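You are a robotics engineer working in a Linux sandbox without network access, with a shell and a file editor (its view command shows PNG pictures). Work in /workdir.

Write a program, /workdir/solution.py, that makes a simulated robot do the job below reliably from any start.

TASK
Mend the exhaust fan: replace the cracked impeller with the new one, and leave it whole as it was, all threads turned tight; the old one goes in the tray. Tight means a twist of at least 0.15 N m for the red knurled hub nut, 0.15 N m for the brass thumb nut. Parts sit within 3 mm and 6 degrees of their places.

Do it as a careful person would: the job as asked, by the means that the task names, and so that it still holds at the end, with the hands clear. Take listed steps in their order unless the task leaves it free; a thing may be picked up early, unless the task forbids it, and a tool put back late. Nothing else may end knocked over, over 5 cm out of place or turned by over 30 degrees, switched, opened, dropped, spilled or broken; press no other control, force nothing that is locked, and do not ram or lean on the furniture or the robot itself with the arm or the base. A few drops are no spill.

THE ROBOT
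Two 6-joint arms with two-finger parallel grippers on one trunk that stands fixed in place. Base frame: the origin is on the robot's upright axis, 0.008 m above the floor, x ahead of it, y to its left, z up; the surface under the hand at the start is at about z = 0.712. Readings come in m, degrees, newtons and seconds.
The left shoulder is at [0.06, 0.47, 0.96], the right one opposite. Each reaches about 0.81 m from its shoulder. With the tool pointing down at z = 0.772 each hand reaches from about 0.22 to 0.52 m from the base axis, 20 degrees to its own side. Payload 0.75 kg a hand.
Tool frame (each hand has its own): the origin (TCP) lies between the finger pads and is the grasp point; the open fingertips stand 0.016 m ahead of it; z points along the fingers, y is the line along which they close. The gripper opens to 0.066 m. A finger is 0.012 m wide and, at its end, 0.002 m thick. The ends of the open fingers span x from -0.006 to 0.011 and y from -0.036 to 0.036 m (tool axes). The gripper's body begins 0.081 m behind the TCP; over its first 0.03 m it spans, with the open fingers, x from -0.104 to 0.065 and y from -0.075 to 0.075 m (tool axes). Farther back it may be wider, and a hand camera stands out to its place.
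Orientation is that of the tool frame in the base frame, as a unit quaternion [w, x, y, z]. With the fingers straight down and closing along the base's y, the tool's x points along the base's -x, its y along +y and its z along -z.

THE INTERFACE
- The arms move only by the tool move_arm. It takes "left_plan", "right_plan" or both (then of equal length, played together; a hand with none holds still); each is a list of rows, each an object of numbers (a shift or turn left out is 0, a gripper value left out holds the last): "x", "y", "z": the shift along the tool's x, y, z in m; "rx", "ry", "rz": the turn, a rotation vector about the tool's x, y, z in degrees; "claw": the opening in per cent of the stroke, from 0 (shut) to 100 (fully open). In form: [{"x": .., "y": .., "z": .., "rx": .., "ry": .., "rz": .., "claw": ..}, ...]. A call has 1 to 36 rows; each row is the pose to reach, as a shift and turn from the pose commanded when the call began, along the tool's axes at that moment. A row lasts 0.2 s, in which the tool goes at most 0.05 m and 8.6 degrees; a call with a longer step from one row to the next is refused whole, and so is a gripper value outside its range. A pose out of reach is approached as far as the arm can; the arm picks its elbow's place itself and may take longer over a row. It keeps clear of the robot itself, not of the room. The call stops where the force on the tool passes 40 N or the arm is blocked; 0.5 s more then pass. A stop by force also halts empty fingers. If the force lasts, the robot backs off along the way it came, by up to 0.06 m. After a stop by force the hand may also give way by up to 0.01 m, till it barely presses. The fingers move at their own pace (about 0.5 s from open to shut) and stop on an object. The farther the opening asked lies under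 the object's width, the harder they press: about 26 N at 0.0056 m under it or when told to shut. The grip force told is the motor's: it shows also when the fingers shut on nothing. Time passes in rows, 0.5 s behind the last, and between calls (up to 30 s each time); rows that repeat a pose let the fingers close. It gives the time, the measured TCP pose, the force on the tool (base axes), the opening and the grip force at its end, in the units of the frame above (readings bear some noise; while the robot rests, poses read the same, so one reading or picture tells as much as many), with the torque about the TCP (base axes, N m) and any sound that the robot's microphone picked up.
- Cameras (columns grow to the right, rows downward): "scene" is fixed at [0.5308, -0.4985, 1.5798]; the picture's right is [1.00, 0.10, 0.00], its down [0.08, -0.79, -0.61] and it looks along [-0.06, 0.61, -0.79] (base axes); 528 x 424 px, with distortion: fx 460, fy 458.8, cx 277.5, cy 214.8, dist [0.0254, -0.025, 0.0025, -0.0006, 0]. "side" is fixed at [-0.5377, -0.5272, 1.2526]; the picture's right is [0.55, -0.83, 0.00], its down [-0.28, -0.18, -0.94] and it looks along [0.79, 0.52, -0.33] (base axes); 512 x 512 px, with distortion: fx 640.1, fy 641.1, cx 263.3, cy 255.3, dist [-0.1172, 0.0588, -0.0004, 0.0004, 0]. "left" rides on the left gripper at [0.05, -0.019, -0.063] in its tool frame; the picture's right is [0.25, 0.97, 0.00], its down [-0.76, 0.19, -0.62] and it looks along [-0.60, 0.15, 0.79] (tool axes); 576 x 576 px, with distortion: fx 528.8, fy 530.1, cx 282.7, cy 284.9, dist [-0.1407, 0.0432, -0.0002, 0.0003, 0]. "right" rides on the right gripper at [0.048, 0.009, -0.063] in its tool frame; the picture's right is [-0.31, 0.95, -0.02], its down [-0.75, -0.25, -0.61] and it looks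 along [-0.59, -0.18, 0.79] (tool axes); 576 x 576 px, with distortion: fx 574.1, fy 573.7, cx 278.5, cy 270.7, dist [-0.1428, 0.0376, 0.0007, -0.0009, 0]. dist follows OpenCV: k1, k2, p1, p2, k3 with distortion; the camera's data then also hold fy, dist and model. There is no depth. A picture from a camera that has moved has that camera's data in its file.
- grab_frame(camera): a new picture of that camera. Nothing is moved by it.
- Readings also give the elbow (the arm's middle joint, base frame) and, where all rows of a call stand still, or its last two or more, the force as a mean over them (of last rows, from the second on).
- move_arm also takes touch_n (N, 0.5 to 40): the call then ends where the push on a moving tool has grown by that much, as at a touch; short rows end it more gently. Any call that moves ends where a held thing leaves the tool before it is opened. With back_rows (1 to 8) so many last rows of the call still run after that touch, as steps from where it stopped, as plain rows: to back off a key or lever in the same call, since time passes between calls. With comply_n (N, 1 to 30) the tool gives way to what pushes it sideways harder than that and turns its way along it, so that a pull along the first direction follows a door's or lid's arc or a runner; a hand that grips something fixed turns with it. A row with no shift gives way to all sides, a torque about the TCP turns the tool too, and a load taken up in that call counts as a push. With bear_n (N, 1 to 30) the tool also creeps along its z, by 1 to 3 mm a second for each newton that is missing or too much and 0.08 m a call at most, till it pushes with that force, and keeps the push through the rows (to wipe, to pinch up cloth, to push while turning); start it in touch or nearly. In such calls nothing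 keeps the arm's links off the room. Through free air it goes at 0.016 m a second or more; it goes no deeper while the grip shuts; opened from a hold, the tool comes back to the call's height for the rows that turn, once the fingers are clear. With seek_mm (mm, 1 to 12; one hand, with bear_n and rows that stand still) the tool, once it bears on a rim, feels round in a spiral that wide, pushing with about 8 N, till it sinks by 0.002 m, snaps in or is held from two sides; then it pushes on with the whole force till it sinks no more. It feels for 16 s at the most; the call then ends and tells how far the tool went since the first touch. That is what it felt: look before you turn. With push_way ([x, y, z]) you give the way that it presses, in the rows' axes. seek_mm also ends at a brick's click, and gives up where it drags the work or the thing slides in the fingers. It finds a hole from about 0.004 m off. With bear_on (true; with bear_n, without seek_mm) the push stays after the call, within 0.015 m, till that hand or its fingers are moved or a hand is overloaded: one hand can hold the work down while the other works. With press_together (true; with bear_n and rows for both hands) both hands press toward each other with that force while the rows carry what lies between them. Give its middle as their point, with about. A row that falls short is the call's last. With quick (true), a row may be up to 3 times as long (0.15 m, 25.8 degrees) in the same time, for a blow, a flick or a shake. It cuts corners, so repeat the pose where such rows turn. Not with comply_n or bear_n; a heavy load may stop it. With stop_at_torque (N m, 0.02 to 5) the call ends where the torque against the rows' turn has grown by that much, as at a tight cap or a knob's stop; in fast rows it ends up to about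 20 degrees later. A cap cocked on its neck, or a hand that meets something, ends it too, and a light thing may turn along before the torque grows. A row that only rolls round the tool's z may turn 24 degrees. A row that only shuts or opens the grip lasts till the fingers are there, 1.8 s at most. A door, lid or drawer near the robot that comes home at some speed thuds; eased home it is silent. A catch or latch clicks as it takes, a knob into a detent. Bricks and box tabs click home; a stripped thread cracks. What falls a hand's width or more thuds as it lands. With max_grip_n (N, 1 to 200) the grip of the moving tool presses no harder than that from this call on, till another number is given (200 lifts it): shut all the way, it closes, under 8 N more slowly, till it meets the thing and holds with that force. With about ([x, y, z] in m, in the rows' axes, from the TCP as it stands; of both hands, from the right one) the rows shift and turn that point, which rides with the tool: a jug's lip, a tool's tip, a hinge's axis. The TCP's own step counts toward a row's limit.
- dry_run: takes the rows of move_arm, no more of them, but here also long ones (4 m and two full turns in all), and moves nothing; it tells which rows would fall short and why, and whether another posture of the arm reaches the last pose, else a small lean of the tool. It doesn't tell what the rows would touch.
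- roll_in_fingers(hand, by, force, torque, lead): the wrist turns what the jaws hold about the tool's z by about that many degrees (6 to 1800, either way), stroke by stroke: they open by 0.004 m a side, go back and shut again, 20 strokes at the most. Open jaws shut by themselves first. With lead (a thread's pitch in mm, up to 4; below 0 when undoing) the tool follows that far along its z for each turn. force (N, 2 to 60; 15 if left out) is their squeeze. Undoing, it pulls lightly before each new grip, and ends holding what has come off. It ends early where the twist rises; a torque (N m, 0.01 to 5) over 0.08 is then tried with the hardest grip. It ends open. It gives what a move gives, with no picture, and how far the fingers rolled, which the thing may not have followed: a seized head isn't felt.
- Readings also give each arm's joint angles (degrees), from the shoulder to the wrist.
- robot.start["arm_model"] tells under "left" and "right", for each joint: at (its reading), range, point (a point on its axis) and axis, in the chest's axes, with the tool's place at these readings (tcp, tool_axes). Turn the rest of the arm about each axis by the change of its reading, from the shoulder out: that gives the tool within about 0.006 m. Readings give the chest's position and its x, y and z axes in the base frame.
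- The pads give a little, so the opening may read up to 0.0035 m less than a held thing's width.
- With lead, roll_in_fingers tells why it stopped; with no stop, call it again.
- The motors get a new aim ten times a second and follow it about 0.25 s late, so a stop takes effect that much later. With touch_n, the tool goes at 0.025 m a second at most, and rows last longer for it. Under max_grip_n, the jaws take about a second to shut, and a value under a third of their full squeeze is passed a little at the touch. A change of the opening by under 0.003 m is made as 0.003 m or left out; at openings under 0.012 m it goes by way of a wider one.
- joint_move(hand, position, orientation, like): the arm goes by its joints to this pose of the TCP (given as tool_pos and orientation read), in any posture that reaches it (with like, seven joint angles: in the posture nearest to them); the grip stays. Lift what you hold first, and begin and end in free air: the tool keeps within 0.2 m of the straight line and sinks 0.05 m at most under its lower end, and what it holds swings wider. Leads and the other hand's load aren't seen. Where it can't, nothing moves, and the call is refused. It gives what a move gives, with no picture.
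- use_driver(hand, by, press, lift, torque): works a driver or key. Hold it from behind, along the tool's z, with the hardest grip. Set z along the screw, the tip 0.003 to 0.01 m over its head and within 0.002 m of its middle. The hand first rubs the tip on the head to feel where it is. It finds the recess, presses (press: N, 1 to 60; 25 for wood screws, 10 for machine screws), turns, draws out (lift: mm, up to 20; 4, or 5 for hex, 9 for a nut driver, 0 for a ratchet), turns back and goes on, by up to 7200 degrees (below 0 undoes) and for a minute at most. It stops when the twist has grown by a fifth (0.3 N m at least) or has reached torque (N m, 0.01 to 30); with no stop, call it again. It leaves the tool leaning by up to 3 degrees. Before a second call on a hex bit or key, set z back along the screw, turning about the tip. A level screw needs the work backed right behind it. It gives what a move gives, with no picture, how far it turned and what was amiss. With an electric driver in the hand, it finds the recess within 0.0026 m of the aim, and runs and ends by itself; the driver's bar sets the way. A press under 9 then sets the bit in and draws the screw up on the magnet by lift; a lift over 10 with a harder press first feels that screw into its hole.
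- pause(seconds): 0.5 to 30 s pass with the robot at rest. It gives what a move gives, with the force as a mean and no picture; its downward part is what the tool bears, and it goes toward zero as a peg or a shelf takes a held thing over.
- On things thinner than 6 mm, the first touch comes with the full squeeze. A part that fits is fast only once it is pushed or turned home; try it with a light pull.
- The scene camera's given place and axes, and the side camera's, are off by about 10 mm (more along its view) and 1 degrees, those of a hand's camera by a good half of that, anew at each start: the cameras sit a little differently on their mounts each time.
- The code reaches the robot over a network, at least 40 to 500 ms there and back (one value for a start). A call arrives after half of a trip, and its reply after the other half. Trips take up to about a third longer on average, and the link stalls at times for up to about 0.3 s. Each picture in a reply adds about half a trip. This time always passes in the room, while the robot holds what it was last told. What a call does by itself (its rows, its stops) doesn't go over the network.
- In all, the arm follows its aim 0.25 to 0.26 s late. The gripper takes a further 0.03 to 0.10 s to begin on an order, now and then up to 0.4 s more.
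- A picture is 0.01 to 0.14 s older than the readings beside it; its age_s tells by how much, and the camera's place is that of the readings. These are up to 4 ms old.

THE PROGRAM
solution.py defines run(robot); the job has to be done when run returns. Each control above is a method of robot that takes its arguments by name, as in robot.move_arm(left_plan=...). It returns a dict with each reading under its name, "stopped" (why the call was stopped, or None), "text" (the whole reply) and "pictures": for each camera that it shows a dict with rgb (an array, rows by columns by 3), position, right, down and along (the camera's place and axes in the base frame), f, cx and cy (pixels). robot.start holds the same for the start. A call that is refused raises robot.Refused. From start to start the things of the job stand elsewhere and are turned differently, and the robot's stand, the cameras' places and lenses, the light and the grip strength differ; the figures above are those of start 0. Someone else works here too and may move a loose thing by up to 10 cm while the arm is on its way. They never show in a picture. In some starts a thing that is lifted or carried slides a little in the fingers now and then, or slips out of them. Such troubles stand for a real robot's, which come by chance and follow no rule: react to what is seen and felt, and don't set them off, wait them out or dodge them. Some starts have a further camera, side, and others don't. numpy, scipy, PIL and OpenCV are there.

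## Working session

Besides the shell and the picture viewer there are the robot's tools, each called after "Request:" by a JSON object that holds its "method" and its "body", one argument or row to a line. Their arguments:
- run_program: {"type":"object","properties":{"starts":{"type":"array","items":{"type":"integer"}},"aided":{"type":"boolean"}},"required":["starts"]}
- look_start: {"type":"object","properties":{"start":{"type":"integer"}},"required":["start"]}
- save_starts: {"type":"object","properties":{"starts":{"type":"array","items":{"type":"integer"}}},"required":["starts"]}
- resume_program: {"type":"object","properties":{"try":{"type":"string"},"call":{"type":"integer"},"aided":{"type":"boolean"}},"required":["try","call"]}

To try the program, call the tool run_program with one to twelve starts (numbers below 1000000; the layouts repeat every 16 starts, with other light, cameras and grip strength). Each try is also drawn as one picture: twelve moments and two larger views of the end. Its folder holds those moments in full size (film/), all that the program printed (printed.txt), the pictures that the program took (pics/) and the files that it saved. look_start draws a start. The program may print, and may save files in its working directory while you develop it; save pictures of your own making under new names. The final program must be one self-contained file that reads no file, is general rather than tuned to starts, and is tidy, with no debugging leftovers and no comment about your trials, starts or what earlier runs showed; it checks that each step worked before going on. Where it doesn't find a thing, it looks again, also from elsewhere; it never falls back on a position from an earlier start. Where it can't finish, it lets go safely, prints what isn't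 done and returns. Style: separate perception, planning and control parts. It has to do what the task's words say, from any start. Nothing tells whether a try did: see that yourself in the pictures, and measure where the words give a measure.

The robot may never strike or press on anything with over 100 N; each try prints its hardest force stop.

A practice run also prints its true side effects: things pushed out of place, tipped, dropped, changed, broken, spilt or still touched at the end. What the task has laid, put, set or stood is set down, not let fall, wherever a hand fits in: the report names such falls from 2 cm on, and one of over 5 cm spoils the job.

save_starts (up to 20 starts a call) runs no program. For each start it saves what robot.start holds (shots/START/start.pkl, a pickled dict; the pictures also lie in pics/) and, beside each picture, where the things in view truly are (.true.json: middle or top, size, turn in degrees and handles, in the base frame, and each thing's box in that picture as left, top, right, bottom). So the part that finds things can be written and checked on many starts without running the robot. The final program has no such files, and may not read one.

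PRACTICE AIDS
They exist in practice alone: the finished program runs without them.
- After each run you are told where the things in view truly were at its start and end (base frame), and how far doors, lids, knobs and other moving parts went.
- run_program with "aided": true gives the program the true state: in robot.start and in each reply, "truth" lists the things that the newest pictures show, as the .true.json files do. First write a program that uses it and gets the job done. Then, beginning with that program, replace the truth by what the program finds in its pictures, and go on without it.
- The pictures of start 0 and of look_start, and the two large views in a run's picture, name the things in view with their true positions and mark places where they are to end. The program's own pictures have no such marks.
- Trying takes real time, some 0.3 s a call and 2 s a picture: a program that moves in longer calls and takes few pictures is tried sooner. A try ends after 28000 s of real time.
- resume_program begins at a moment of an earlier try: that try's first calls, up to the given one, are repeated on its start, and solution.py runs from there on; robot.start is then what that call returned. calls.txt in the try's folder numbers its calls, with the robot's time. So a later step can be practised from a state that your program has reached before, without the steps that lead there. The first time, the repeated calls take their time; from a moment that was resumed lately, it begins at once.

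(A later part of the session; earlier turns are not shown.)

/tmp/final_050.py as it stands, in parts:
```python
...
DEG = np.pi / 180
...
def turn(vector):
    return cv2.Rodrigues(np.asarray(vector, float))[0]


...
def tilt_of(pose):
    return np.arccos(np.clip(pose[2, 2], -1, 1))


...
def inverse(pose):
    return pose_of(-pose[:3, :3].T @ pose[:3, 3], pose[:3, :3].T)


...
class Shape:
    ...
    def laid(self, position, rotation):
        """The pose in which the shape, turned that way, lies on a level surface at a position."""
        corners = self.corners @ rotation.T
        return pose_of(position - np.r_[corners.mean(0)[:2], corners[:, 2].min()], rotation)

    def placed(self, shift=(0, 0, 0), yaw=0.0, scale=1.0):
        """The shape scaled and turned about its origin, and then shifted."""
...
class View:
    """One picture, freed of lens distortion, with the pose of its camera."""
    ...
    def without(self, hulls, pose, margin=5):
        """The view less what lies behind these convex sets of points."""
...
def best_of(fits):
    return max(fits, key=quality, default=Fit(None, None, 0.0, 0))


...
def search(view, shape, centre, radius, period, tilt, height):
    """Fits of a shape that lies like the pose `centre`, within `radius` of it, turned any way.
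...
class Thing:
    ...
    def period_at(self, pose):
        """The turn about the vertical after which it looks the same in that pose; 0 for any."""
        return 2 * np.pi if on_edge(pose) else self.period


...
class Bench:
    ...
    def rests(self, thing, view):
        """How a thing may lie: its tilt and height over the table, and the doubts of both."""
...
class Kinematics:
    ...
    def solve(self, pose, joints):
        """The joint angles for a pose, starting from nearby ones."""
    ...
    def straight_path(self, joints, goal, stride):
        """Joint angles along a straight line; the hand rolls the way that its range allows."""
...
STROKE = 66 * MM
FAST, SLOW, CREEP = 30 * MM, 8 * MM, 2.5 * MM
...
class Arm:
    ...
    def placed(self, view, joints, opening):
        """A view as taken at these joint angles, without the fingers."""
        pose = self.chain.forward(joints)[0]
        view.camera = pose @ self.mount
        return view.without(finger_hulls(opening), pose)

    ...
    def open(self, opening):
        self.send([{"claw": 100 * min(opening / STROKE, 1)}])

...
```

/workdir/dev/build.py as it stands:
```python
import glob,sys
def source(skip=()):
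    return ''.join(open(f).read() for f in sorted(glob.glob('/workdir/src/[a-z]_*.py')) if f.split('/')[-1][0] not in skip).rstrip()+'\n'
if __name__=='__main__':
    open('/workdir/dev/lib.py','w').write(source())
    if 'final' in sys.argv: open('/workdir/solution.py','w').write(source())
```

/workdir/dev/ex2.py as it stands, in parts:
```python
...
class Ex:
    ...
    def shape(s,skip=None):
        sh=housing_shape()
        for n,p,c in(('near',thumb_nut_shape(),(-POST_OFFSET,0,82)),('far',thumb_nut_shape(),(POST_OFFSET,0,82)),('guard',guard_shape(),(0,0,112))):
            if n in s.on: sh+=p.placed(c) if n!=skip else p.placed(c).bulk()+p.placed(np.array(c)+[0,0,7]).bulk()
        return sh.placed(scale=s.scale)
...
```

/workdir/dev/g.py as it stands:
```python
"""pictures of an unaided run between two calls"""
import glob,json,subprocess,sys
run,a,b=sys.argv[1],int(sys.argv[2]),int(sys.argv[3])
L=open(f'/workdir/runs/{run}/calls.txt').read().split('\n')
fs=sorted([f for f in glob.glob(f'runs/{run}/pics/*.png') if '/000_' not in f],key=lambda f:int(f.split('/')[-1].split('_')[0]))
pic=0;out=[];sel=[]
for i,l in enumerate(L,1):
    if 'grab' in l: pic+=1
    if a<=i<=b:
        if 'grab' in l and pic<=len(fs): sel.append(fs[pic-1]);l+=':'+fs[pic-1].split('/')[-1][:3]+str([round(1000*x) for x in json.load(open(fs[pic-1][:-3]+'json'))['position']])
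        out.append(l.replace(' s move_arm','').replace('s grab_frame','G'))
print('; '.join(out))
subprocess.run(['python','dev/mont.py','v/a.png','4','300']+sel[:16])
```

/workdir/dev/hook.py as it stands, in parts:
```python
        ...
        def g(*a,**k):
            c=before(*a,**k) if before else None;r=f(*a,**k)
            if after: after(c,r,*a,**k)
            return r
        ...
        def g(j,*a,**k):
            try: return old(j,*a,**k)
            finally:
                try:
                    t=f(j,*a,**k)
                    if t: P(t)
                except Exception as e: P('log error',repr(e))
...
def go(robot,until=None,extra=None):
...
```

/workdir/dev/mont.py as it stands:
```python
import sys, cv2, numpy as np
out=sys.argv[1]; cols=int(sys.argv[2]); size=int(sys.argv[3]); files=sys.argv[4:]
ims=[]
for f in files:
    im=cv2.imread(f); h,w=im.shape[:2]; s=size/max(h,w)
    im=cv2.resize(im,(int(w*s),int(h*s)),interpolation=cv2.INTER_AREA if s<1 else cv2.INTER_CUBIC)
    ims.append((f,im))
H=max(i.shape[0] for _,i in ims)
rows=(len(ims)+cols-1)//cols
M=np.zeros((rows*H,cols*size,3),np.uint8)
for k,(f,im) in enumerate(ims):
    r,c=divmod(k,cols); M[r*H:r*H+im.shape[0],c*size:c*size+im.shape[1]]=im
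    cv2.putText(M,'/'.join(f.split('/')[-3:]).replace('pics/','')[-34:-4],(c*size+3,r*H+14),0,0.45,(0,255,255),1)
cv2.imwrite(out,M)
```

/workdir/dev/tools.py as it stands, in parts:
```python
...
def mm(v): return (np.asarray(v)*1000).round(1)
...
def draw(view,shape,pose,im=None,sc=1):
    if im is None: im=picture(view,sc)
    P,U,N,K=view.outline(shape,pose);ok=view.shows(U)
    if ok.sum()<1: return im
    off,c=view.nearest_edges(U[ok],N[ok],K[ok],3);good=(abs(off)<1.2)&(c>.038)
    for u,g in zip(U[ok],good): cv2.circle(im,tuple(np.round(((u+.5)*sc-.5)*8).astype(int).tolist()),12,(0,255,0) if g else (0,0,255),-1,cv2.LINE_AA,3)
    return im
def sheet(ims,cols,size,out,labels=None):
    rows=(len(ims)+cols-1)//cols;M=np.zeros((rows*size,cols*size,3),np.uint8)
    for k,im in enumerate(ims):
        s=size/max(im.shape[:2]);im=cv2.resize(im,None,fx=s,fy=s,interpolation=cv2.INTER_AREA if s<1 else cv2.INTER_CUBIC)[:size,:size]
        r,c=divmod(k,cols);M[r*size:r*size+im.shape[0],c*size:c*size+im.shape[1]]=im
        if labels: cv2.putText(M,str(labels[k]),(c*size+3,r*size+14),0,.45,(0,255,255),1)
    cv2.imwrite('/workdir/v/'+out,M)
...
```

Request:
{"method": "run_program", "body": {
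  "starts": [228,229,231,233,234,236,237,238,239,240,241,242],
  "aided": false
}}

```text
start 228: the program ran to its end; ended at 1536 s after 829 calls; force stops 0; side effects: none; picture: runs/050_start228/film.png
truly, at the start (base frame, m): new impeller middle [0.418, 0.062, 0.727], turned -139.0 degrees; brass collar middle [0.486, 0.243, 0.778], turned -108.0 degrees; wire guard middle [0.486, 0.243, 0.797], turned -63.0 degrees; red knurled hub nut middle [0.486, 0.243, 0.793], turned -108.0 degrees; brass thumb nut middle [0.442, 0.33, 0.785], turned -108.0 degrees; brass thumb nut middle [0.53, 0.155, 0.785], turned -108.0 degrees; cracked impeller middle [0.485, 0.24, 0.759], turned -108.0 degrees; fan scrap top [0.405, -0.164, 0.717], turned -96.0 degrees; green exhaust fan middle [0.486, 0.243, 0.753], turned -108.0 degrees; tray middle [0.405, -0.164, 0.723], turned -96.0 degrees; batten holder middle [0.583, -0.117, 0.735], turned -98.0 degrees; see-through carrier bag middle [0.599, -0.173, 0.771]; batten holder middle [0.571, -0.185, 0.735], turned -98.0 degrees; wide yellow tape roll middle [0.637, -0.056, 0.743], turned -98.0 degrees; screw box middle [0.569, -0.256, 0.73], turned -93.0 degrees; ceiling rose middle [0.662, -0.173, 0.766], turned -98.0 degrees
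truly, at the end (base frame, m): new impeller middle [0.47, 0.246, 0.759], turned -174.0 degrees; brass collar middle [0.474, 0.246, 0.778], turned -97.0 degrees; wire guard middle [0.474, 0.246, 0.797], turned -61.0 degrees; red knurled hub nut middle [0.473, 0.246, 0.793], turned -179.0 degrees; brass thumb nut middle [0.426, 0.333, 0.785], turned -41.0 degrees; brass thumb nut middle [0.52, 0.16, 0.785], turned 147.0 degrees; cracked impeller middle [0.406, -0.165, 0.732], turned -117.0 degrees; fan scrap top [0.405, -0.164, 0.717], turned -96.0 degrees; green exhaust fan middle [0.473, 0.246, 0.753], turned -107.0 degrees; lead's lamp holder middle [0.568, -0.395, 0.73], turned 111.0 degrees; lamp holder push bar middle [0.569, -0.398, 0.729], slid to -0.003 (shut -0.003, open 0.003); holder box middle [0.588, -0.501, 0.747], turned -98.0 degrees; tray middle [0.405, -0.164, 0.723], turned -96.0 degrees; screw box middle [0.569, -0.256, 0.73], turned -93.0 degrees; fan plate box middle [0.593, -0.624, 0.769], turned -48.0 degrees; white cable coil middle [0.59, -0.628, 0.734], turned -98.0 degrees
truly, parts that move: lamp holder push bar slides from -3 (shut) to 3 (open) mm: -3 at the start, -3 to -3 on the way, -3 at the end
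The hub nut is tightened with 0.31 N m.
The far thumb nut is tightened with 0.31 N m.
The near thumb nut is tightened with 0.32 N m.
The fan is mended.

start 229: the program ran to its end; ended at 1634 s after 834 calls; force stops 0; side effects: none; picture: runs/050_start229/film.png
truly, at the start (base frame, m): new impeller middle [0.439, -0.144, 0.726], turned -39.0 degrees; brass collar middle [0.482, 0.26, 0.776], turned -94.0 degrees; wire guard middle [0.482, 0.26, 0.794], turned -49.0 degrees; red knurled hub nut middle [0.482, 0.26, 0.79], turned -94.0 degrees; brass thumb nut middle [0.419, 0.333, 0.782], turned -94.0 degrees; brass thumb nut middle [0.544, 0.186, 0.782], turned -94.0 degrees; cracked impeller middle [0.481, 0.257, 0.756], turned -94.0 degrees; fan scrap top [0.442, 0.047, 0.715], turned -74.0 degrees; tray middle [0.442, 0.047, 0.721], turned -74.0 degrees; green exhaust fan middle [0.482, 0.26, 0.751], turned -94.0 degrees; batten holder middle [0.611, -0.082, 0.734], turned -90.0 degrees; see-through carrier bag middle [0.635, -0.135, 0.77]; wide yellow tape roll middle [0.655, -0.013, 0.743], turned -90.0 degrees; batten holder middle [0.609, -0.151, 0.734], turned -90.0 degrees; ceiling rose middle [0.698, -0.125, 0.767], turned -90.0 degrees; exhaust fan leaflet middle [0.764, 0.415, 0.844], turned -85.0 degrees
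truly, at the end (base frame, m): new impeller middle [0.471, 0.258, 0.756], turned -21.0 degrees; brass collar middle [0.468, 0.259, 0.776], turned -96.0 degrees; wire guard middle [0.468, 0.259, 0.794], turned -47.0 degrees; red knurled hub nut middle [0.468, 0.259, 0.79], turned -141.0 degrees; brass thumb nut middle [0.402, 0.33, 0.782], turned -9.0 degrees; brass thumb nut middle [0.533, 0.188, 0.782], turned -74.0 degrees; cracked impeller middle [0.443, 0.044, 0.73], turned -103.0 degrees; fan scrap top [0.442, 0.047, 0.715], turned -74.0 degrees; green exhaust fan middle [0.468, 0.259, 0.751], turned -92.0 degrees; lead's lamp holder middle [0.617, -0.353, 0.728], turned 143.0 degrees; lamp holder push bar middle [0.619, -0.355, 0.728], slid to -0.003 (shut -0.003, open 0.003); holder box middle [0.673, -0.46, 0.745], turned -90.0 degrees
truly, parts that move: lamp holder push bar slides from -3 (shut) to 3 (open) mm: -3 at the start, -3 to -3 on the way, -3 at the end
The hub nut is tightened with 0.32 N m.
The far thumb nut is tightened with 0.28 N m.
The near thumb nut is tightened with 0.28 N m.
The fan is mended.

start 231: the program ran to its end; ended at 1743 s after 903 calls; force stops 0; side effects: none; picture: runs/050_start231/film.png
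truly, at the start (base frame, m): new impeller middle [0.298, -0.027, 0.724], turned 65.0 degrees; brass collar middle [0.36, 0.172, 0.773], turned -83.0 degrees; wire guard middle [0.36, 0.172, 0.792], turned -38.0 degrees; red knurled hub nut middle [0.36, 0.172, 0.787], turned -83.0 degrees; brass thumb nut middle [0.285, 0.23, 0.779], turned -83.0 degrees; brass thumb nut middle [0.434, 0.114, 0.779], turned -83.0 degrees; cracked impeller middle [0.36, 0.169, 0.754], turned -83.0 degrees; fan scrap top [0.234, -0.183, 0.715], turned -117.0 degrees; wide yellow tape roll middle [0.494, -0.097, 0.739], turned -97.0 degrees; see-through carrier bag middle [0.459, -0.215, 0.769]; batten holder middle [0.442, -0.159, 0.731], turned -97.0 degrees; ceiling rose middle [0.522, -0.213, 0.765], turned -97.0 degrees; green exhaust fan middle [0.36, 0.172, 0.749], turned -83.0 degrees; tray middle [0.234, -0.183, 0.721], turned -117.0 degrees; batten holder middle [0.432, -0.228, 0.731], turned -97.0 degrees; ceiling rose middle [0.548, -0.147, 0.727], turned -97.0 degrees
truly, at the end (base frame, m): new impeller middle [0.354, 0.176, 0.754], turned 131.0 degrees; brass collar middle [0.356, 0.174, 0.773], turned -72.0 degrees; wire guard middle [0.356, 0.174, 0.792], turned -39.0 degrees; red knurled hub nut middle [0.355, 0.174, 0.787], turned 27.0 degrees; brass thumb nut middle [0.281, 0.233, 0.779], turned -75.0 degrees; brass thumb nut middle [0.429, 0.115, 0.779], turned 116.0 degrees; cracked impeller middle [0.232, -0.18, 0.729], turned 169.0 degrees; fan scrap top [0.234, -0.183, 0.715], turned -117.0 degrees; lead's lamp holder middle [0.421, -0.425, 0.727], turned 112.0 degrees; lamp holder push bar middle [0.422, -0.428, 0.727], slid to -0.003 (shut -0.003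, open 0.003); holder box middle [0.456, -0.543, 0.742], turned -97.0 degrees; screw box middle [0.431, -0.299, 0.727], turned -92.0 degrees; green lead middle [0.594, -0.415, 0.766]; drill bit box middle [0.561, -0.4, 0.734], turned -97.0 degrees; see-through carrier bag middle [0.459, -0.215, 0.769]; batten holder middle [0.432, -0.228, 0.731], turned -97.0 degrees
truly, parts that move: lamp holder push bar slides from -3 (shut) to 3 (open) mm: -3 at the start, -3 to -3 on the way, -3 at the end
The hub nut is tightened with 0.29 N m.
The far thumb nut is tightened with 0.29 N m.
The near thumb nut is tightened with 0.31 N m.
The fan is mended.

start 233: the program ran to its end; ended at 1598 s after 773 calls; force stops 0; side effects: none; picture: runs/050_start233/film.png
truly, at the start (base frame, m): new impeller middle [0.308, -0.063, 0.736], turned -103.0 degrees; brass collar middle [0.386, 0.152, 0.786], turned -102.0 degrees; wire guard middle [0.386, 0.152, 0.804], turned -57.0 degrees; red knurled hub nut middle [0.386, 0.152, 0.8], turned -102.0 degrees; brass thumb nut middle [0.335, 0.232, 0.792], turned -102.0 degrees; brass thumb nut middle [0.438, 0.072, 0.792], turned -102.0 degrees; cracked impeller middle [0.386, 0.149, 0.767], turned -102.0 degrees; fan scrap top [0.253, -0.24, 0.726], turned -118.0 degrees; wide yellow tape roll middle [0.496, -0.152, 0.754], turned -103.0 degrees; batten holder middle [0.44, -0.207, 0.743], turned -103.0 degrees; see-through carrier bag middle [0.451, -0.263, 0.778]; green exhaust fan middle [0.386, 0.152, 0.761], turned -102.0 degrees; tray middle [0.253, -0.24, 0.731], turned -118.0 degrees; batten holder middle [0.422, -0.273, 0.743], turned -103.0 degrees; ceiling rose middle [0.514, -0.269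, 0.778], turned -103.0 degrees; ceiling rose middle [0.546, -0.205, 0.738], turned -103.0 degrees
truly, at the end (base frame, m): new impeller middle [0.377, 0.159, 0.767], turned -103.0 degrees; brass collar middle [0.378, 0.162, 0.786], turned -114.0 degrees; wire guard middle [0.379, 0.162, 0.804], turned -57.0 degrees; red knurled hub nut middle [0.378, 0.162, 0.8], turned -141.0 degrees; brass thumb nut middle [0.326, 0.242, 0.792], turned -113.0 degrees; brass thumb nut middle [0.43, 0.082, 0.792], turned 55.0 degrees; cracked impeller middle [0.253, -0.238, 0.74], turned -172.0 degrees; fan scrap top [0.253, -0.24, 0.726], turned -118.0 degrees; lead's lamp holder middle [0.375, -0.465, 0.739], turned 131.0 degrees; lamp holder push bar middle [0.377, -0.468, 0.739], slid to -0.003 (shut -0.003, open 0.003); screw box middle [0.415, -0.344, 0.739], turned -97.0 degrees; holder box middle [0.414, -0.589, 0.754], turned -103.0 degrees; see-through carrier bag middle [0.451, -0.263, 0.778]; green lead middle [0.561, -0.478, 0.776]; batten holder middle [0.422, -0.273, 0.743], turned -103.0 degrees; drill bit box middle [0.533, -0.458, 0.746], turned -103.0 degrees
truly, parts that move: lamp holder push bar slides from -3 (shut) to 3 (open) mm: -3 at the start, -3 to -3 on the way, -3 at the end
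Setback: the cracked impeller is not where it was.
The hub nut is tightened with 0.39 N m.
The far thumb nut is tightened with 0.29 N m.
The near thumb nut is tightened with 0.29 N m.
The fan is mended.

start 234: the program ran to its end; ended at 5732 s after 812 calls; force stops 0; side effects: none; picture: runs/050_start234/film.png
truly, at the start (base frame, m): new impeller middle [0.277, -0.03, 0.745], turned -116.0 degrees; brass collar middle [0.389, 0.168, 0.796], turned -98.0 degrees; wire guard middle [0.389, 0.168, 0.815], turned -53.0 degrees; red knurled hub nut middle [0.389, 0.168, 0.81], turned -98.0 degrees; brass thumb nut middle [0.329, 0.246, 0.802], turned -98.0 degrees; brass thumb nut middle [0.449, 0.089, 0.802], turned -98.0 degrees; cracked impeller middle [0.389, 0.165, 0.776], turned -98.0 degrees; fan scrap top [0.264, -0.193, 0.734], turned -97.0 degrees; green exhaust fan middle [0.389, 0.168, 0.77], turned -98.0 degrees; tray middle [0.264, -0.193, 0.739], turned -97.0 degrees; see-through carrier bag middle [0.469, -0.227, 0.788]; batten holder middle [0.456, -0.17, 0.75], turned -101.0 degrees; wide yellow tape roll middle [0.512, -0.113, 0.76], turned -102.0 degrees; batten holder middle [0.44, -0.238, 0.75], turned -101.0 degrees; ceiling rose middle [0.532, -0.23, 0.786], turned -101.0 degrees; screw box middle [0.434, -0.309, 0.747], turned -96.0 degrees
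truly, at the end (base frame, m): new impeller middle [0.277, -0.03, 0.745], turned -116.0 degrees; brass collar middle [0.384, 0.172, 0.796], turned -97.0 degrees; wire guard middle [0.398, 0.249, 0.788], turned -32.0 degrees; red knurled hub nut middle [0.384, 0.172, 0.81], turned -97.0 degrees; brass thumb nut middle [0.431, 0.303, 0.738], turned 135.0 degrees; brass thumb nut middle [0.365, 0.312, 0.738], turned 132.0 degrees; cracked impeller middle [0.384, 0.169, 0.776], turned -97.0 degrees; fan scrap top [0.264, -0.193, 0.734], turned -97.0 degrees; lead's lamp holder middle [0.466, -0.412, 0.747], turned 92.0 degrees; lamp holder push bar middle [0.465, -0.415, 0.746], slid to -0.003 (shut -0.003, open 0.003); holder box middle [0.441, -0.554, 0.761], turned -101.0 degrees; screw box middle [0.434, -0.309, 0.747], turned -96.0 degrees; green lead middle [0.585, -0.43, 0.784]; drill bit box middle [0.556, -0.419, 0.754], turned -101.0 degrees; see-through carrier bag middle [0.469, -0.227, 0.788]; batten holder middle [0.44, -0.238, 0.75], turned -101.0 degrees
truly, parts that move: extension board switch turns from -9 (shut) to 9 (open) degrees: 9 at the start, 9 to 9 on the way, 9 at the end; drill chuck turns from 0 (shut) to 360 (open) degrees: 0 at the start, 0 to 0 on the way, 0 at the end; drill trigger slides from 0 (shut) to 7 (open) mm: -0 at the start, -0 to -0 on the way, -0 at the end; lamp holder push bar slides from -3 (shut) to 3 (open) mm: -3 at the start, -3 to -3 on the way, -3 at the end
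Setback: stopped in row 8 (left hand): the held thing left the tool; the commanded pose is now the measured one.
Setback: the guard is not where it was.
Setback: the guard is not where it was.
Setback: the guard is not where it was.
Setback: the guard is not where it was.
Setback: the guard is not where it was.
Setback: the guard is not where it was.
Setback: the guard is not where it was.
Not done: take off the guard; see how the blades stand; take off the hub nut; take off the collar; take off the cracked impeller; fit the new impeller; lay the cracked impeller in the tray; fit the collar; fit the hub nut; fit the guard; fit the far thumb nut; fit the near thumb nut; slide the fan back

start 236: the program ran to its end; ended at 1608 s after 801 calls; force stops 0; side effects: none; picture: runs/050_start236/film.png
truly, at the start (base frame, m): new impeller middle [0.35, 0.071, 0.727], turned 52.0 degrees; brass collar middle [0.389, 0.25, 0.776], turned -82.0 degrees; wire guard middle [0.389, 0.25, 0.795], turned -37.0 degrees; red knurled hub nut middle [0.389, 0.25, 0.79], turned -82.0 degrees; brass thumb nut middle [0.312, 0.308, 0.782], turned -82.0 degrees; brass thumb nut middle [0.466, 0.192, 0.782], turned -82.0 degrees; cracked impeller middle [0.389, 0.247, 0.757], turned -82.0 degrees; fan scrap top [0.377, -0.1, 0.716], turned -104.0 degrees; tray middle [0.377, -0.1, 0.722], turned -104.0 degrees; batten holder middle [0.549, -0.048, 0.733], turned -88.0 degrees; see-through carrier bag middle [0.576, -0.1, 0.771]; wide yellow tape roll middle [0.59, 0.021, 0.743], turned -88.0 degrees; batten holder middle [0.55, -0.117, 0.733], turned -88.0 degrees; green exhaust fan middle [0.389, 0.25, 0.751], turned -82.0 degrees; ceiling rose middle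 [0.637, -0.088, 0.766], turned -88.0 degrees; screw box middle [0.561, -0.188, 0.731], turned -83.0 degrees
truly, at the end (base frame, m): new impeller middle [0.386, 0.255, 0.757], turned 60.0 degrees; brass collar middle [0.384, 0.252, 0.776], turned -85.0 degrees; wire guard middle [0.385, 0.252, 0.795], turned -38.0 degrees; red knurled hub nut middle [0.384, 0.253, 0.791], turned -170.0 degrees; brass thumb nut middle [0.308, 0.311, 0.782], turned 159.0 degrees; brass thumb nut middle [0.46, 0.194, 0.782], turned 57.0 degrees; cracked impeller middle [0.373, -0.093, 0.73], turned 179.0 degrees; fan scrap top [0.377, -0.1, 0.716], turned -104.0 degrees; green exhaust fan middle [0.384, 0.253, 0.751], turned -83.0 degrees; lead's lamp holder middle [0.54, -0.334, 0.729], turned 138.0 degrees; lamp holder push bar middle [0.542, -0.336, 0.729], slid to -0.003 (shut -0.003, open 0.003); holder box middle [0.626, -0.424, 0.744], turned -88.0 degrees; fan plate box middle [0.651, -0.549, 0.768], turned -41.0 degrees; screw box middle [0.561, -0.188, 0.731], turned -83.0 degrees; exhaust fan leaflet middle [0.711, 0.334, 0.845], turned -103.0 degrees; white cable coil middle [0.652, -0.551, 0.733], turned -89.0 degrees
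truly, parts that move: lamp holder push bar slides from -3 (shut) to 3 (open) mm: -3 at the start, -3 to -3 on the way, -3 at the end
The hub nut is tightened with 0.29 N m.
Setback: the guard is not where it was.
The far thumb nut is tightened with 0.30 N m.
The near thumb nut is tightened with 0.29 N m.
The fan is mended.

start 237: the program ran to its end; ended at 1488 s after 866 calls; force stops 0; side effects: none; picture: runs/050_start237/film.png
truly, at the start (base frame, m): new impeller middle [0.414, 0.111, 0.731], turned -83.0 degrees; brass collar middle [0.457, 0.3, 0.78], turned -73.0 degrees; wire guard middle [0.457, 0.3, 0.798], turned -28.0 degrees; red knurled hub nut middle [0.457, 0.3, 0.794], turned -73.0 degrees; brass thumb nut middle [0.373, 0.344, 0.786], turned -73.0 degrees; brass thumb nut middle [0.54, 0.255, 0.786], turned -73.0 degrees; cracked impeller middle [0.458, 0.297, 0.761], turned -73.0 degrees; fan scrap top [0.441, -0.054, 0.721], turned -85.0 degrees; tray middle [0.441, -0.054, 0.727], turned -85.0 degrees; green exhaust fan middle [0.457, 0.3, 0.755], turned -73.0 degrees; exhaust fan leaflet middle [0.712, 0.463, 0.849], turned -85.0 degrees; batten holder middle [0.616, -0.011, 0.737], turned -84.0 degrees; wide yellow tape roll middle [0.652, 0.061, 0.747], turned -84.0 degrees; see-through carrier bag middle [0.644, -0.062, 0.775]; batten holder middle [0.621, -0.08, 0.737], turned -84.0 degrees
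truly, at the end (base frame, m): new impeller middle [0.441, 0.302, 0.761], turned -75.0 degrees; brass collar middle [0.44, 0.305, 0.78], turned -77.0 degrees; wire guard middle [0.44, 0.305, 0.798], turned -28.0 degrees; red knurled hub nut middle [0.44, 0.305, 0.794], turned -16.0 degrees; brass thumb nut middle [0.356, 0.35, 0.786], turned 143.0 degrees; brass thumb nut middle [0.523, 0.261, 0.786], turned 24.0 degrees; cracked impeller middle [0.441, -0.057, 0.735], turned -102.0 degrees; fan scrap top [0.441, -0.054, 0.721], turned -85.0 degrees; green exhaust fan middle [0.44, 0.305, 0.755], turned -73.0 degrees; exhaust fan leaflet middle [0.712, 0.463, 0.849], turned -85.0 degrees
Setback: stopped in row 5 (left hand): the held thing left the tool; the commanded pose is now the measured one.
The hub nut is tightened with 0.31 N m.
The far thumb nut is tightened with 0.28 N m.
The near thumb nut is tightened with 0.30 N m.
The fan is mended.

start 238: the program ran to its end; ended at 1597 s after 865 calls; force stops 0; side effects: none; picture: runs/050_start238/film.png
truly, at the start (base frame, m): new impeller middle [0.457, -0.009, 0.734], turned -110.0 degrees; brass collar middle [0.5, 0.154, 0.783], turned -119.0 degrees; wire guard middle [0.5, 0.154, 0.801], turned -74.0 degrees; red knurled hub nut middle [0.5, 0.154, 0.797], turned -119.0 degrees; brass thumb nut middle [0.474, 0.244, 0.789], turned -119.0 degrees; brass thumb nut middle [0.527, 0.063, 0.789], turned -119.0 degrees; cracked impeller middle [0.499, 0.151, 0.764], turned -119.0 degrees; fan scrap top [0.336, -0.172, 0.723], turned -104.0 degrees; tray middle [0.336, -0.172, 0.729], turned -104.0 degrees; green exhaust fan middle [0.5, 0.154, 0.758], turned -119.0 degrees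; batten holder middle [0.552, -0.201, 0.742], turned -102.0 degrees; see-through carrier bag middle [0.564, -0.258, 0.778]; wide yellow tape roll middle [0.609, -0.145, 0.749], turned -103.0 degrees; batten holder middle [0.535, -0.268, 0.742], turned -102.0 degrees; ceiling rose middle [0.627, -0.263, 0.772], turned -102.0 degrees; screw box middle [0.528, -0.339, 0.737], turned -97.0 degrees
truly, at the end (base frame, m): new impeller middle [0.497, 0.154, 0.764], turned -121.0 degrees; wire guard middle [0.499, 0.156, 0.801], turned -73.0 degrees; red knurled hub nut middle [0.498, 0.156, 0.797], turned 41.0 degrees; brass thumb nut middle [0.47, 0.247, 0.789], turned -24.0 degrees; brass thumb nut middle [0.526, 0.066, 0.789], turned 110.0 degrees; cracked impeller middle [0.334, -0.174, 0.738], turned -105.0 degrees; fan scrap top [0.336, -0.172, 0.723], turned -104.0 degrees; lead's lamp holder middle [0.476, -0.477, 0.737], turned 108.0 degrees; lamp holder push bar middle [0.477, -0.48, 0.736], slid to -0.003 (shut -0.003, open 0.003); screw box middle [0.528, -0.339, 0.737], turned -97.0 degrees; holder box middle [0.529, -0.584, 0.754], turned -102.0 degrees; batten holder middle [0.535, -0.268, 0.742], turned -102.0 degrees; tray middle [0.336, -0.172, 0.729], turned -104.0 degrees; see-through carrier bag middle [0.564, -0.258, 0.778]; ceiling rose middle [0.627, -0.263, 0.772], turned -102.0 degrees; drill bit box middle [0.648, -0.451, 0.745], turned -102.0 degrees
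truly, parts that move: lamp holder push bar slides from -3 (shut) to 3 (open) mm: -3 at the start, -3 to -3 on the way, -3 at the end
The hub nut is tightened with 0.34 N m.
The far thumb nut is tightened with 0.32 N m.
The near thumb nut is tightened with 0.31 N m.
The fan is mended.

start 239: the program ran to its end; ended at 1364 s after 783 calls; force stops 0; side effects: none; picture: runs/050_start239/film.png
truly, at the start (base frame, m): new impeller middle [0.278, -0.241, 0.738], turned -153.0 degrees; brass collar middle [0.438, 0.153, 0.789], turned -91.0 degrees; wire guard middle [0.438, 0.153, 0.808], turned -46.0 degrees; red knurled hub nut middle [0.438, 0.153, 0.803], turned -91.0 degrees; brass thumb nut middle [0.37, 0.223, 0.795], turned -91.0 degrees; brass thumb nut middle [0.506, 0.084, 0.795], turned -91.0 degrees; cracked impeller middle [0.438, 0.15, 0.769], turned -91.0 degrees; fan scrap top [0.382, -0.05, 0.728], turned -81.0 degrees; green exhaust fan middle [0.438, 0.153, 0.764], turned -91.0 degrees; tray middle [0.382, -0.05, 0.733], turned -81.0 degrees; exhaust fan leaflet middle [0.818, 0.197, 0.857], turned -88.0 degrees; batten holder middle [0.513, -0.216, 0.745], turned -102.0 degrees; wide yellow tape roll middle [0.569, -0.158, 0.754], turned -102.0 degrees; see-through carrier bag middle [0.525, -0.272, 0.781]; batten holder middle [0.497, -0.283, 0.745], turned -102.0 degrees
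truly, at the end (base frame, m): new impeller middle [0.435, 0.152, 0.769], turned -92.0 degrees; brass collar middle [0.435, 0.155, 0.789], turned -92.0 degrees; wire guard middle [0.435, 0.156, 0.808], turned -46.0 degrees; red knurled hub nut middle [0.435, 0.156, 0.803], turned -116.0 degrees; brass thumb nut middle [0.367, 0.225, 0.795], turned 129.0 degrees; brass thumb nut middle [0.503, 0.086, 0.795], turned -131.0 degrees; cracked impeller middle [0.382, -0.053, 0.742], turned -116.0 degrees; fan scrap top [0.382, -0.05, 0.728], turned -81.0 degrees; lead's lamp holder middle [0.46, -0.453, 0.741], turned 140.0 degrees; lamp holder push bar middle [0.462, -0.456, 0.74], slid to -0.003 (shut -0.003, open 0.003); screw box middle [0.491, -0.354, 0.741], turned -97.0 degrees; holder box middle [0.496, -0.599, 0.759], turned -102.0 degrees; batten holder middle [0.497, -0.283, 0.745], turned -102.0 degrees; see-through carrier bag middle [0.525, -0.272, 0.781]; ceiling rose middle [0.589, -0.276, 0.776], turned -102.0 degrees; drill bit box middle [0.612, -0.465, 0.748], turned -102.0 degrees
truly, parts that move: lamp holder push bar slides from -3 (shut) to 3 (open) mm: -3 at the start, -3 to -3 on the way, -3 at the end
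The hub nut is tightened with 0.33 N m.
The far thumb nut is tightened with 0.29 N m.
The near thumb nut is tightened with 0.31 N m.
The fan is mended.

start 240: the program ran to its end; ended at 1559 s after 778 calls; force stops 0; side effects: none; picture: runs/050_start240/film.png
truly, at the start (base frame, m): new impeller middle [0.441, 0.078, 0.727], turned 40.0 degrees; brass collar middle [0.526, 0.205, 0.778], turned -118.0 degrees; wire guard middle [0.526, 0.205, 0.798], turned -73.0 degrees; red knurled hub nut middle [0.526, 0.205, 0.793], turned -118.0 degrees; brass thumb nut middle [0.497, 0.299, 0.785], turned -118.0 degrees; brass thumb nut middle [0.556, 0.11, 0.785], turned -118.0 degrees; cracked impeller middle [0.525, 0.202, 0.759], turned -118.0 degrees; fan scrap top [0.387, -0.118, 0.716], turned -81.0 degrees; tray middle [0.387, -0.118, 0.722], turned -81.0 degrees; green exhaust fan middle [0.526, 0.205, 0.753], turned -118.0 degrees; batten holder middle [0.579, -0.122, 0.733], turned -103.0 degrees; see-through carrier bag middle [0.59, -0.179, 0.77]; batten holder middle [0.562, -0.188, 0.733], turned -103.0 degrees; wide yellow tape roll middle [0.636, -0.066, 0.742], turned -103.0 degrees; screw box middle [0.555, -0.259, 0.731], turned -97.0 degrees; ceiling rose middle [0.654, -0.183, 0.766], turned -102.0 degrees
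truly, at the end (base frame, m): new impeller middle [0.524, 0.207, 0.759], turned 26.0 degrees; brass collar middle [0.521, 0.205, 0.778], turned -114.0 degrees; wire guard middle [0.523, 0.204, 0.798], turned -72.0 degrees; red knurled hub nut middle [0.522, 0.205, 0.793], turned -105.0 degrees; brass thumb nut middle [0.491, 0.299, 0.785], turned 26.0 degrees; brass thumb nut middle [0.552, 0.111, 0.785], turned 140.0 degrees; cracked impeller middle [0.389, -0.124, 0.731], turned -117.0 degrees; fan scrap top [0.387, -0.118, 0.716], turned -81.0 degrees; lead's lamp holder middle [0.511, -0.362, 0.729], turned 114.0 degrees; lamp holder push bar middle [0.511, -0.365, 0.729], slid to -0.003 (shut -0.003, open 0.003); holder box middle [0.555, -0.504, 0.746], turned -103.0 degrees; fan plate box middle [0.551, -0.628, 0.769], turned -52.0 degrees; screw box middle [0.555, -0.259, 0.731], turned -97.0 degrees; white cable coil middle [0.548, -0.631, 0.734], turned -102.0 degrees; green exhaust fan middle [0.522, 0.205, 0.753], turned -117.0 degrees; white carrier bag middle [0.65, -0.59, 0.777]
truly, parts that move: lamp holder push bar slides from -3 (shut) to 3 (open) mm: -3 at the start, -3 to -3 on the way, -3 at the end
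The hub nut is tightened with 0.28 N m.
Setback: stopped in row 15 (left hand): the held thing left the tool; the commanded pose is now the measured one.
The far thumb nut is tightened with 0.35 N m.
The near thumb nut is tightened with 0.34 N m.
The fan is mended.

start 241: the program ran to its end; ended at 1368 s after 788 calls; force stops 0; side effects: none; picture: runs/050_start241/film.png
truly, at the start (base frame, m): new impeller middle [0.438, 0.075, 0.736], turned 19.0 degrees; brass collar middle [0.44, 0.273, 0.787], turned -83.0 degrees; wire guard middle [0.44, 0.273, 0.807], turned -38.0 degrees; red knurled hub nut middle [0.44, 0.273, 0.802], turned -83.0 degrees; brass thumb nut middle [0.362, 0.334, 0.794], turned -83.0 degrees; brass thumb nut middle [0.517, 0.212, 0.794], turned -83.0 degrees; cracked impeller middle [0.44, 0.27, 0.768], turned -83.0 degrees; fan scrap top [0.447, -0.086, 0.726], turned -102.0 degrees; green exhaust fan middle [0.44, 0.273, 0.762], turned -83.0 degrees; tray middle [0.447, -0.086, 0.732], turned -102.0 degrees; exhaust fan leaflet middle [0.744, 0.418, 0.854], turned -81.0 degrees; batten holder middle [0.61, -0.028, 0.744], turned -84.0 degrees; see-through carrier bag middle [0.638, -0.079, 0.78]
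truly, at the end (base frame, m): new impeller middle [0.428, 0.278, 0.768], turned 60.0 degrees; brass collar middle [0.425, 0.276, 0.787], turned -98.0 degrees; wire guard middle [0.427, 0.275, 0.807], turned -38.0 degrees; red knurled hub nut middle [0.426, 0.276, 0.802], turned 66.0 degrees; brass thumb nut middle [0.348, 0.336, 0.794], turned 85.0 degrees; brass thumb nut middle [0.504, 0.215, 0.794], turned -116.0 degrees; cracked impeller middle [0.446, -0.089, 0.74], turned -122.0 degrees; fan scrap top [0.447, -0.086, 0.726], turned -102.0 degrees; green exhaust fan middle [0.426, 0.276, 0.762], turned -83.0 degrees; lead's lamp holder middle [0.641, -0.298, 0.739], turned 121.0 degrees; lamp holder push bar middle [0.642, -0.301, 0.738], slid to -0.003 (shut -0.003, open 0.003)
truly, parts that move: lamp holder push bar slides from -3 (shut) to 3 (open) mm: -3 at the start, -3 to -3 on the way, -3 at the end
Setback: the new impeller is not where it was.
The hub nut is tightened with 0.30 N m.
The far thumb nut is tightened with 0.30 N m.
The near thumb nut is tightened with 0.28 N m.
The fan is mended.

start 242: the program ran to its end; ended at 1575 s after 871 calls; force stops 0; side effects: none; picture: runs/050_start242/film.png
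truly, at the start (base frame, m): new impeller middle [0.456, 0.018, 0.74], turned 78.0 degrees; brass collar middle [0.518, 0.178, 0.789], turned -106.0 degrees; wire guard middle [0.518, 0.178, 0.808], turned -61.0 degrees; red knurled hub nut middle [0.518, 0.178, 0.803], turned -106.0 degrees; brass thumb nut middle [0.471, 0.261, 0.795], turned -106.0 degrees; brass thumb nut middle [0.564, 0.096, 0.795], turned -106.0 degrees; cracked impeller middle [0.517, 0.175, 0.77], turned -106.0 degrees; fan scrap top [0.426, -0.207, 0.73], turned -99.0 degrees; tray middle [0.426, -0.207, 0.736], turned -99.0 degrees; green exhaust fan middle [0.518, 0.178, 0.765], turned -106.0 degrees; batten holder middle [0.613, -0.173, 0.746], turned -95.0 degrees; see-through carrier bag middle [0.632, -0.229, 0.785]; wide yellow tape roll middle [0.664, -0.11, 0.757], turned -95.0 degrees; batten holder middle [0.605, -0.242, 0.746], turned -95.0 degrees; screw box middle [0.607, -0.313, 0.744], turned -90.0 degrees; ceiling rose middle [0.695, -0.225, 0.78], turned -95.0 degrees
truly, at the end (base frame, m): new impeller middle [0.515, 0.182, 0.77], turned 112.0 degrees; brass collar middle [0.516, 0.179, 0.789], turned -105.0 degrees; wire guard middle [0.516, 0.179, 0.808], turned 120.0 degrees; red knurled hub nut middle [0.515, 0.179, 0.803], turned -92.0 degrees; brass thumb nut middle [0.468, 0.262, 0.795], turned -6.0 degrees; brass thumb nut middle [0.562, 0.097, 0.795], turned 175.0 degrees; cracked impeller middle [0.425, -0.209, 0.744], turned -127.0 degrees; fan scrap top [0.426, -0.207, 0.73], turned -99.0 degrees; tray middle [0.426, -0.207, 0.736], turned -99.0 degrees; lead's lamp holder middle [0.61, -0.453, 0.743], turned 119.0 degrees; lamp holder push bar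 middle [0.611, -0.456, 0.742], slid to -0.003 (shut -0.003, open 0.003); screw box middle [0.607, -0.313, 0.744], turned -90.0 degrees; green exhaust fan middle [0.515, 0.179, 0.765], turned -105.0 degrees; holder box middle [0.637, -0.556, 0.758], turned -95.0 degrees; batten holder middle [0.605, -0.242, 0.746], turned -95.0 degrees; see-through carrier bag middle [0.632, -0.229, 0.785]
truly, parts that move: lamp holder push bar slides from -3 (shut) to 3 (open) mm: -3 at the start, -3 to -3 on the way, -3 at the end
The hub nut is tightened with 0.42 N m.
The far thumb nut is tightened with 0.29 N m.
The near thumb nut is tightened with 0.35 N m.
The fan is mended.
```

```bash
cd /workdir; grep joint_move runs/050_start234/calls.txt | head -5 | tr '\n' ';'; N=$(grep joint_move runs/050_start234/calls.txt | sed -n 3p | cut -d' ' -f1); python dev/g.py 050_start234 $((N-9)) $((N+14))
```

```text
1 0.9 s joint_move;3 6.7 s joint_move;215 472.1 s joint_move;299 1285.8 s joint_move;384 2099.3 s joint_move;206 458.6 G:238[338, 199, 923]; 207 461.9; 208 462.0 G:240[338, 199, 936]; 209 462.7 s dry_run; 210 465.4; 211 466.5; 212 467.7; 213 468.5; 214 471.2; 215 472.1 s joint_move; 216 475.5; 217 475.7 G:250[277, 345, 1015]; 218 498.4; 219 498.6 G:253[289, 152, 1018]; 220 521.9; 221 524.6; 222 524.8 G:257[423, 480, 1013]; 223 547.4; 224 547.6 G:259[274, 320, 1015]; 225 568.4; 226 568.5 G:262[264, 396, 1016]; 227 590.6; 228 590.8 G:264[283, 331, 1014]; 229 610.2
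```

View /workdir/v/a.png

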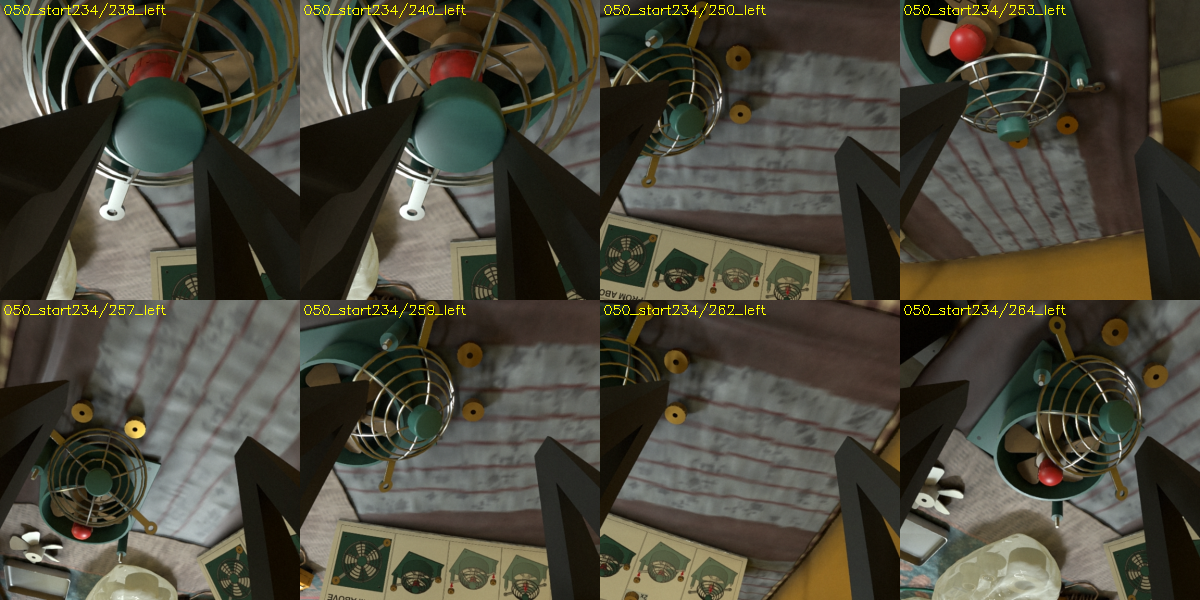

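```bash
cd /workdir && sed -n 55,95p dev/hook.py | cut -c1-260; grep -n "def on_edge" -A4 src/a_geometry.py; grep -n "def yaw_of" -A4 src/a_geometry.py;  grep -n "def levelled" -A4 src/a_geometry.py
```

```text
    wrap_(Job,'draws_in',lambda j,n:j.arm.pose[2,3],lambda c,r,j,n:P('   drew',mm(c-j.arm.pose[2,3]),r))
    vs=[]
    wrap_(Floor,'__init__',lambda f,views,h:vs.__setitem__(slice(None),views))
    wrap_(lib,'plan_parking',None,lambda c,r,f,ch,b,w:cv2.imwrite('floor.png',floor_picture(f,vs[::-1],b,r,w)))
def go(robot,until=None,extra=None):
    sys.stdout=open('out.txt','w',buffering=1)
    try:
        first=0;spy=Spy(robot)
        if robot.start.get('clock',1)>0:
            f=sorted(glob.glob('/workdir/runs/*/state_*_%.1f.pkl'%robot.start['clock']))[-1];print('resumed',f)
            job,first,spy.n=pickle.load(open(f,'rb'));job.left.robot=job.right.robot=spy
            fresh=Bench(job.bench.scale)
            for a,b in zip(job.bench.parts+[job.bench.fan,job.bench.tray],fresh.parts+[fresh.fan,fresh.tray]):
                for k,v in vars(b).items():
                    if k not in('pose','on_pin','rise','seat','engaged','thread') or not hasattr(a,k): setattr(a,k,v)
            for k,v in vars(fresh).items(): vars(job.bench).setdefault(k,v)
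        else: job=Job(spy)
        install(spy,[job])
        if os.path.exists('/tmp/patch.py'): exec(open('/tmp/patch.py').read())
        if extra and extra(job,spy): return
        for k,(name,step) in enumerate(job.steps()):
            if k<first: continue
            if k>first:
                c=spy.pause(seconds=.5)['clock'];pickle.dump((job,k,spy.n),open('state_%d_%.1f.pkl'%(spy.n,c),'wb'))
            print('=== STEP',spy.n,name,'(%.0fs)'%(time.time()-spy.t0))
            if until and until in name: return
            if not job.attempt(step): print('FAILED',name);break
        else: print('FINISHED')
        job.finish()
    except Exception: traceback.print_exc(file=sys.stdout)
72:def on_edge(pose):
73-    """Whether a thing lies neither upright nor upside down."""
74-    return np.sin(tilt_of(pose)) > np.sin(9 * DEG)
75-
76-
63:def yaw_of(pose):
64-    """The turn about the vertical, of an upright thing or of a hand that points down."""
65-    return np.arctan2(-pose[0, 1], pose[1, 1])
66-
67-
77:def levelled(pose):
78-    return upright(pose[:3, 3], yaw_of(pose))
79-
80-
81-def inverse(pose):
```

```bash
cd /workdir && python dev/build.py && cat > solution.py <<'E'
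import sys; sys.path.insert(0,'/workdir/dev')
from hook import go
def run(robot): go(robot,until='take off the guard')
E
```

```text
(no output)
```

Request:
{"method": "run_program", "body": {
  "starts": [234],
  "aided": true
}}

```text
start 234: the program ran to its end; ended at 441 s after 198 calls; force stops 0; side effects: none; picture: runs/051_start234/film.png
truly, at the start (base frame, m): new impeller middle [0.277, -0.03, 0.745], turned -116.0 degrees; brass collar middle [0.389, 0.168, 0.796], turned -98.0 degrees; wire guard middle [0.389, 0.168, 0.815], turned -53.0 degrees; red knurled hub nut middle [0.389, 0.168, 0.81], turned -98.0 degrees; brass thumb nut middle [0.329, 0.246, 0.802], turned -98.0 degrees; brass thumb nut middle [0.449, 0.089, 0.802], turned -98.0 degrees; cracked impeller middle [0.389, 0.165, 0.776], turned -98.0 degrees; fan scrap top [0.264, -0.193, 0.734], turned -97.0 degrees; green exhaust fan middle [0.389, 0.168, 0.77], turned -98.0 degrees; tray middle [0.264, -0.193, 0.739], turned -97.0 degrees; see-through carrier bag middle [0.469, -0.227, 0.788]; batten holder middle [0.456, -0.17, 0.75], turned -101.0 degrees; wide yellow tape roll middle [0.512, -0.113, 0.76], turned -102.0 degrees; batten holder middle [0.44, -0.238, 0.75], turned -101.0 degrees; ceiling rose middle [0.532, -0.23, 0.786], turned -101.0 degrees; screw box middle [0.434, -0.309, 0.747], turned -96.0 degrees
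truly, at the end (base frame, m): new impeller middle [0.277, -0.03, 0.745], turned -116.0 degrees; brass collar middle [0.387, 0.17, 0.796], turned -97.0 degrees; wire guard middle [0.388, 0.17, 0.815], turned -52.0 degrees; red knurled hub nut middle [0.387, 0.17, 0.81], turned -97.0 degrees; brass thumb nut middle [0.431, 0.302, 0.738], turned 118.0 degrees; brass thumb nut middle [0.363, 0.312, 0.738], turned 112.0 degrees; cracked impeller middle [0.387, 0.167, 0.776], turned -97.0 degrees; fan scrap top [0.264, -0.193, 0.734], turned -97.0 degrees; green exhaust fan middle [0.387, 0.17, 0.77], turned -97.0 degrees; lead's lamp holder middle [0.466, -0.412, 0.747], turned 92.0 degrees; lamp holder push bar middle [0.465, -0.415, 0.746], slid to -0.003 (shut -0.003, open 0.003); holder box middle [0.441, -0.554, 0.761], turned -101.0 degrees; screw box middle [0.434, -0.309, 0.747], turned -96.0 degrees; green lead middle [0.585, -0.43, 0.784]; drill bit box middle [0.556, -0.419, 0.754], turned -101.0 degrees; see-through carrier bag middle [0.469, -0.227, 0.788]
truly, parts that move: lamp holder push bar slides from -3 (shut) to 3 (open) mm: -3 at the start, -3 to -3 on the way, -3 at the end
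```

```bash
cd /workdir && cp /tmp/final_050.py solution.py; ls runs/051_start234/state*; cd dev; cat > t75.py <<'E'
from tools import *
import hook
f=sorted(glob.glob('/workdir/runs/051_start234/state_*'),key=lambda f:int(f.split('state_')[1].split('_')[0]))[-1]
job=pickle.load(open(f,'rb'))[0];b=job.bench;arm=job.left;g=b.guard;g.on_pin=False
def load(n):
    p='/workdir/runs/050_start234/pics/%03d_left.'%n
    return View({**json.load(open(p+'json')),'rgb':cv2.imread(p+'png')[...,::-1]})
m0=inverse(arm.nominal.tool)@load(0).camera
def view(n):
    v=load(n);hand=v.camera@inverse(m0)
    j=arm.nominal.straight_path(arm.nominal.home,hand,FAST)[-1];j=arm.nominal.solve(hand,j)
    return arm.placed(v,j,STROKE)
if __name__=='__main__':
  ims=[]
  for n in(250,253,257,259,264):
    v=view(n);t0=time.time()
    for o in b.parts:
        if o is not g: v=v.without(o.shape.hulls,o.pose)
    allf=[]
    for tilt,lift,*d in b.rests(g,v):
        pose=g.shape.laid(np.r_[.398,.249,b.table+lift],turn((tilt,0,0)))
        f=best_of(search(v,g.shape,pose,.05,g.period_at(pose),*d));allf.append(f)
        if f.pose is not None: print(n,round(tilt/DEG),mm(pose[2,3]),'->',mm(f.pose[:3,3]),round(tilt_of(f.pose)/DEG),'%.2f/%d'%f[2:],end=' | ')
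    print(g.shape.count)
    ims.append(draw(v,g.shape,best_of(allf).pose))
  sheet(ims,3,420,'a.png')
E
timeout 400 python t75.py
```

```text
runs/051_start234/state_125_294.1.pkl
runs/051_start234/state_198_440.9.pkl
runs/051_start234/state_42_126.5.pkl
runs/051_start234/state_53_156.4.pkl
runs/051_start234/state_54_157.6.pkl
250 0 733.7 -> [411.8 249.1 724.1] 8 0.48/108 | 250 44 774.9 -> [384.6 239.7 778.4] 47 0.50/121 | 250 0 765.7 -> [392.3 264.2 755.7] 4 0.44/109 | 250 0 795.7 -> [372.  274.8 784.8] 1 0.43/107 | 336
253 0 733.7 -> [375.8 295.6 714.5] 3 0.42/108 | 253 44 774.9 -> [388.4 236.7 764.8] 39 0.60/118 | 253 0 765.7 -> [401.2 259.6 748.7] 4 0.44/90 | 253 0 795.7 -> [340.7 203.4 797.3] 2 0.45/76 | 336
257 0 733.7 -> [393.1 246.9 749.2] 9 0.53/123 | 257 44 774.9 -> [387.6 234.8 771.7] 44 0.56/115 | 257 0 765.7 -> [345.4 121.6 732.6] 2 0.50/76 | 257 0 795.7 -> [395.2 286.  786.3] 0 0.44/99 | 336
259 0 733.7 -> [417.8 253.2 718.3] 5 0.44/108 | 259 44 774.9 -> [383.4 237.6 772.5] 39 0.56/148 | 259 0 765.7 -> [391.4 260.8 755.1] 4 0.39/106 | 259 0 795.7 -> [348.2 293.4 774.9] 1 0.42/98 | 336
264 0 733.7 -> [405.5 255.1 736.1] 9 0.46/115 | 264 44 774.9 -> [389.3 238.7 763. ] 44 0.51/137 | 264 0 765.7 -> [406.5 204.1 748.8] 4 0.45/107 | 264 0 795.7 -> [382.5 232.2 789.7] 2 0.42/96 | 336
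```

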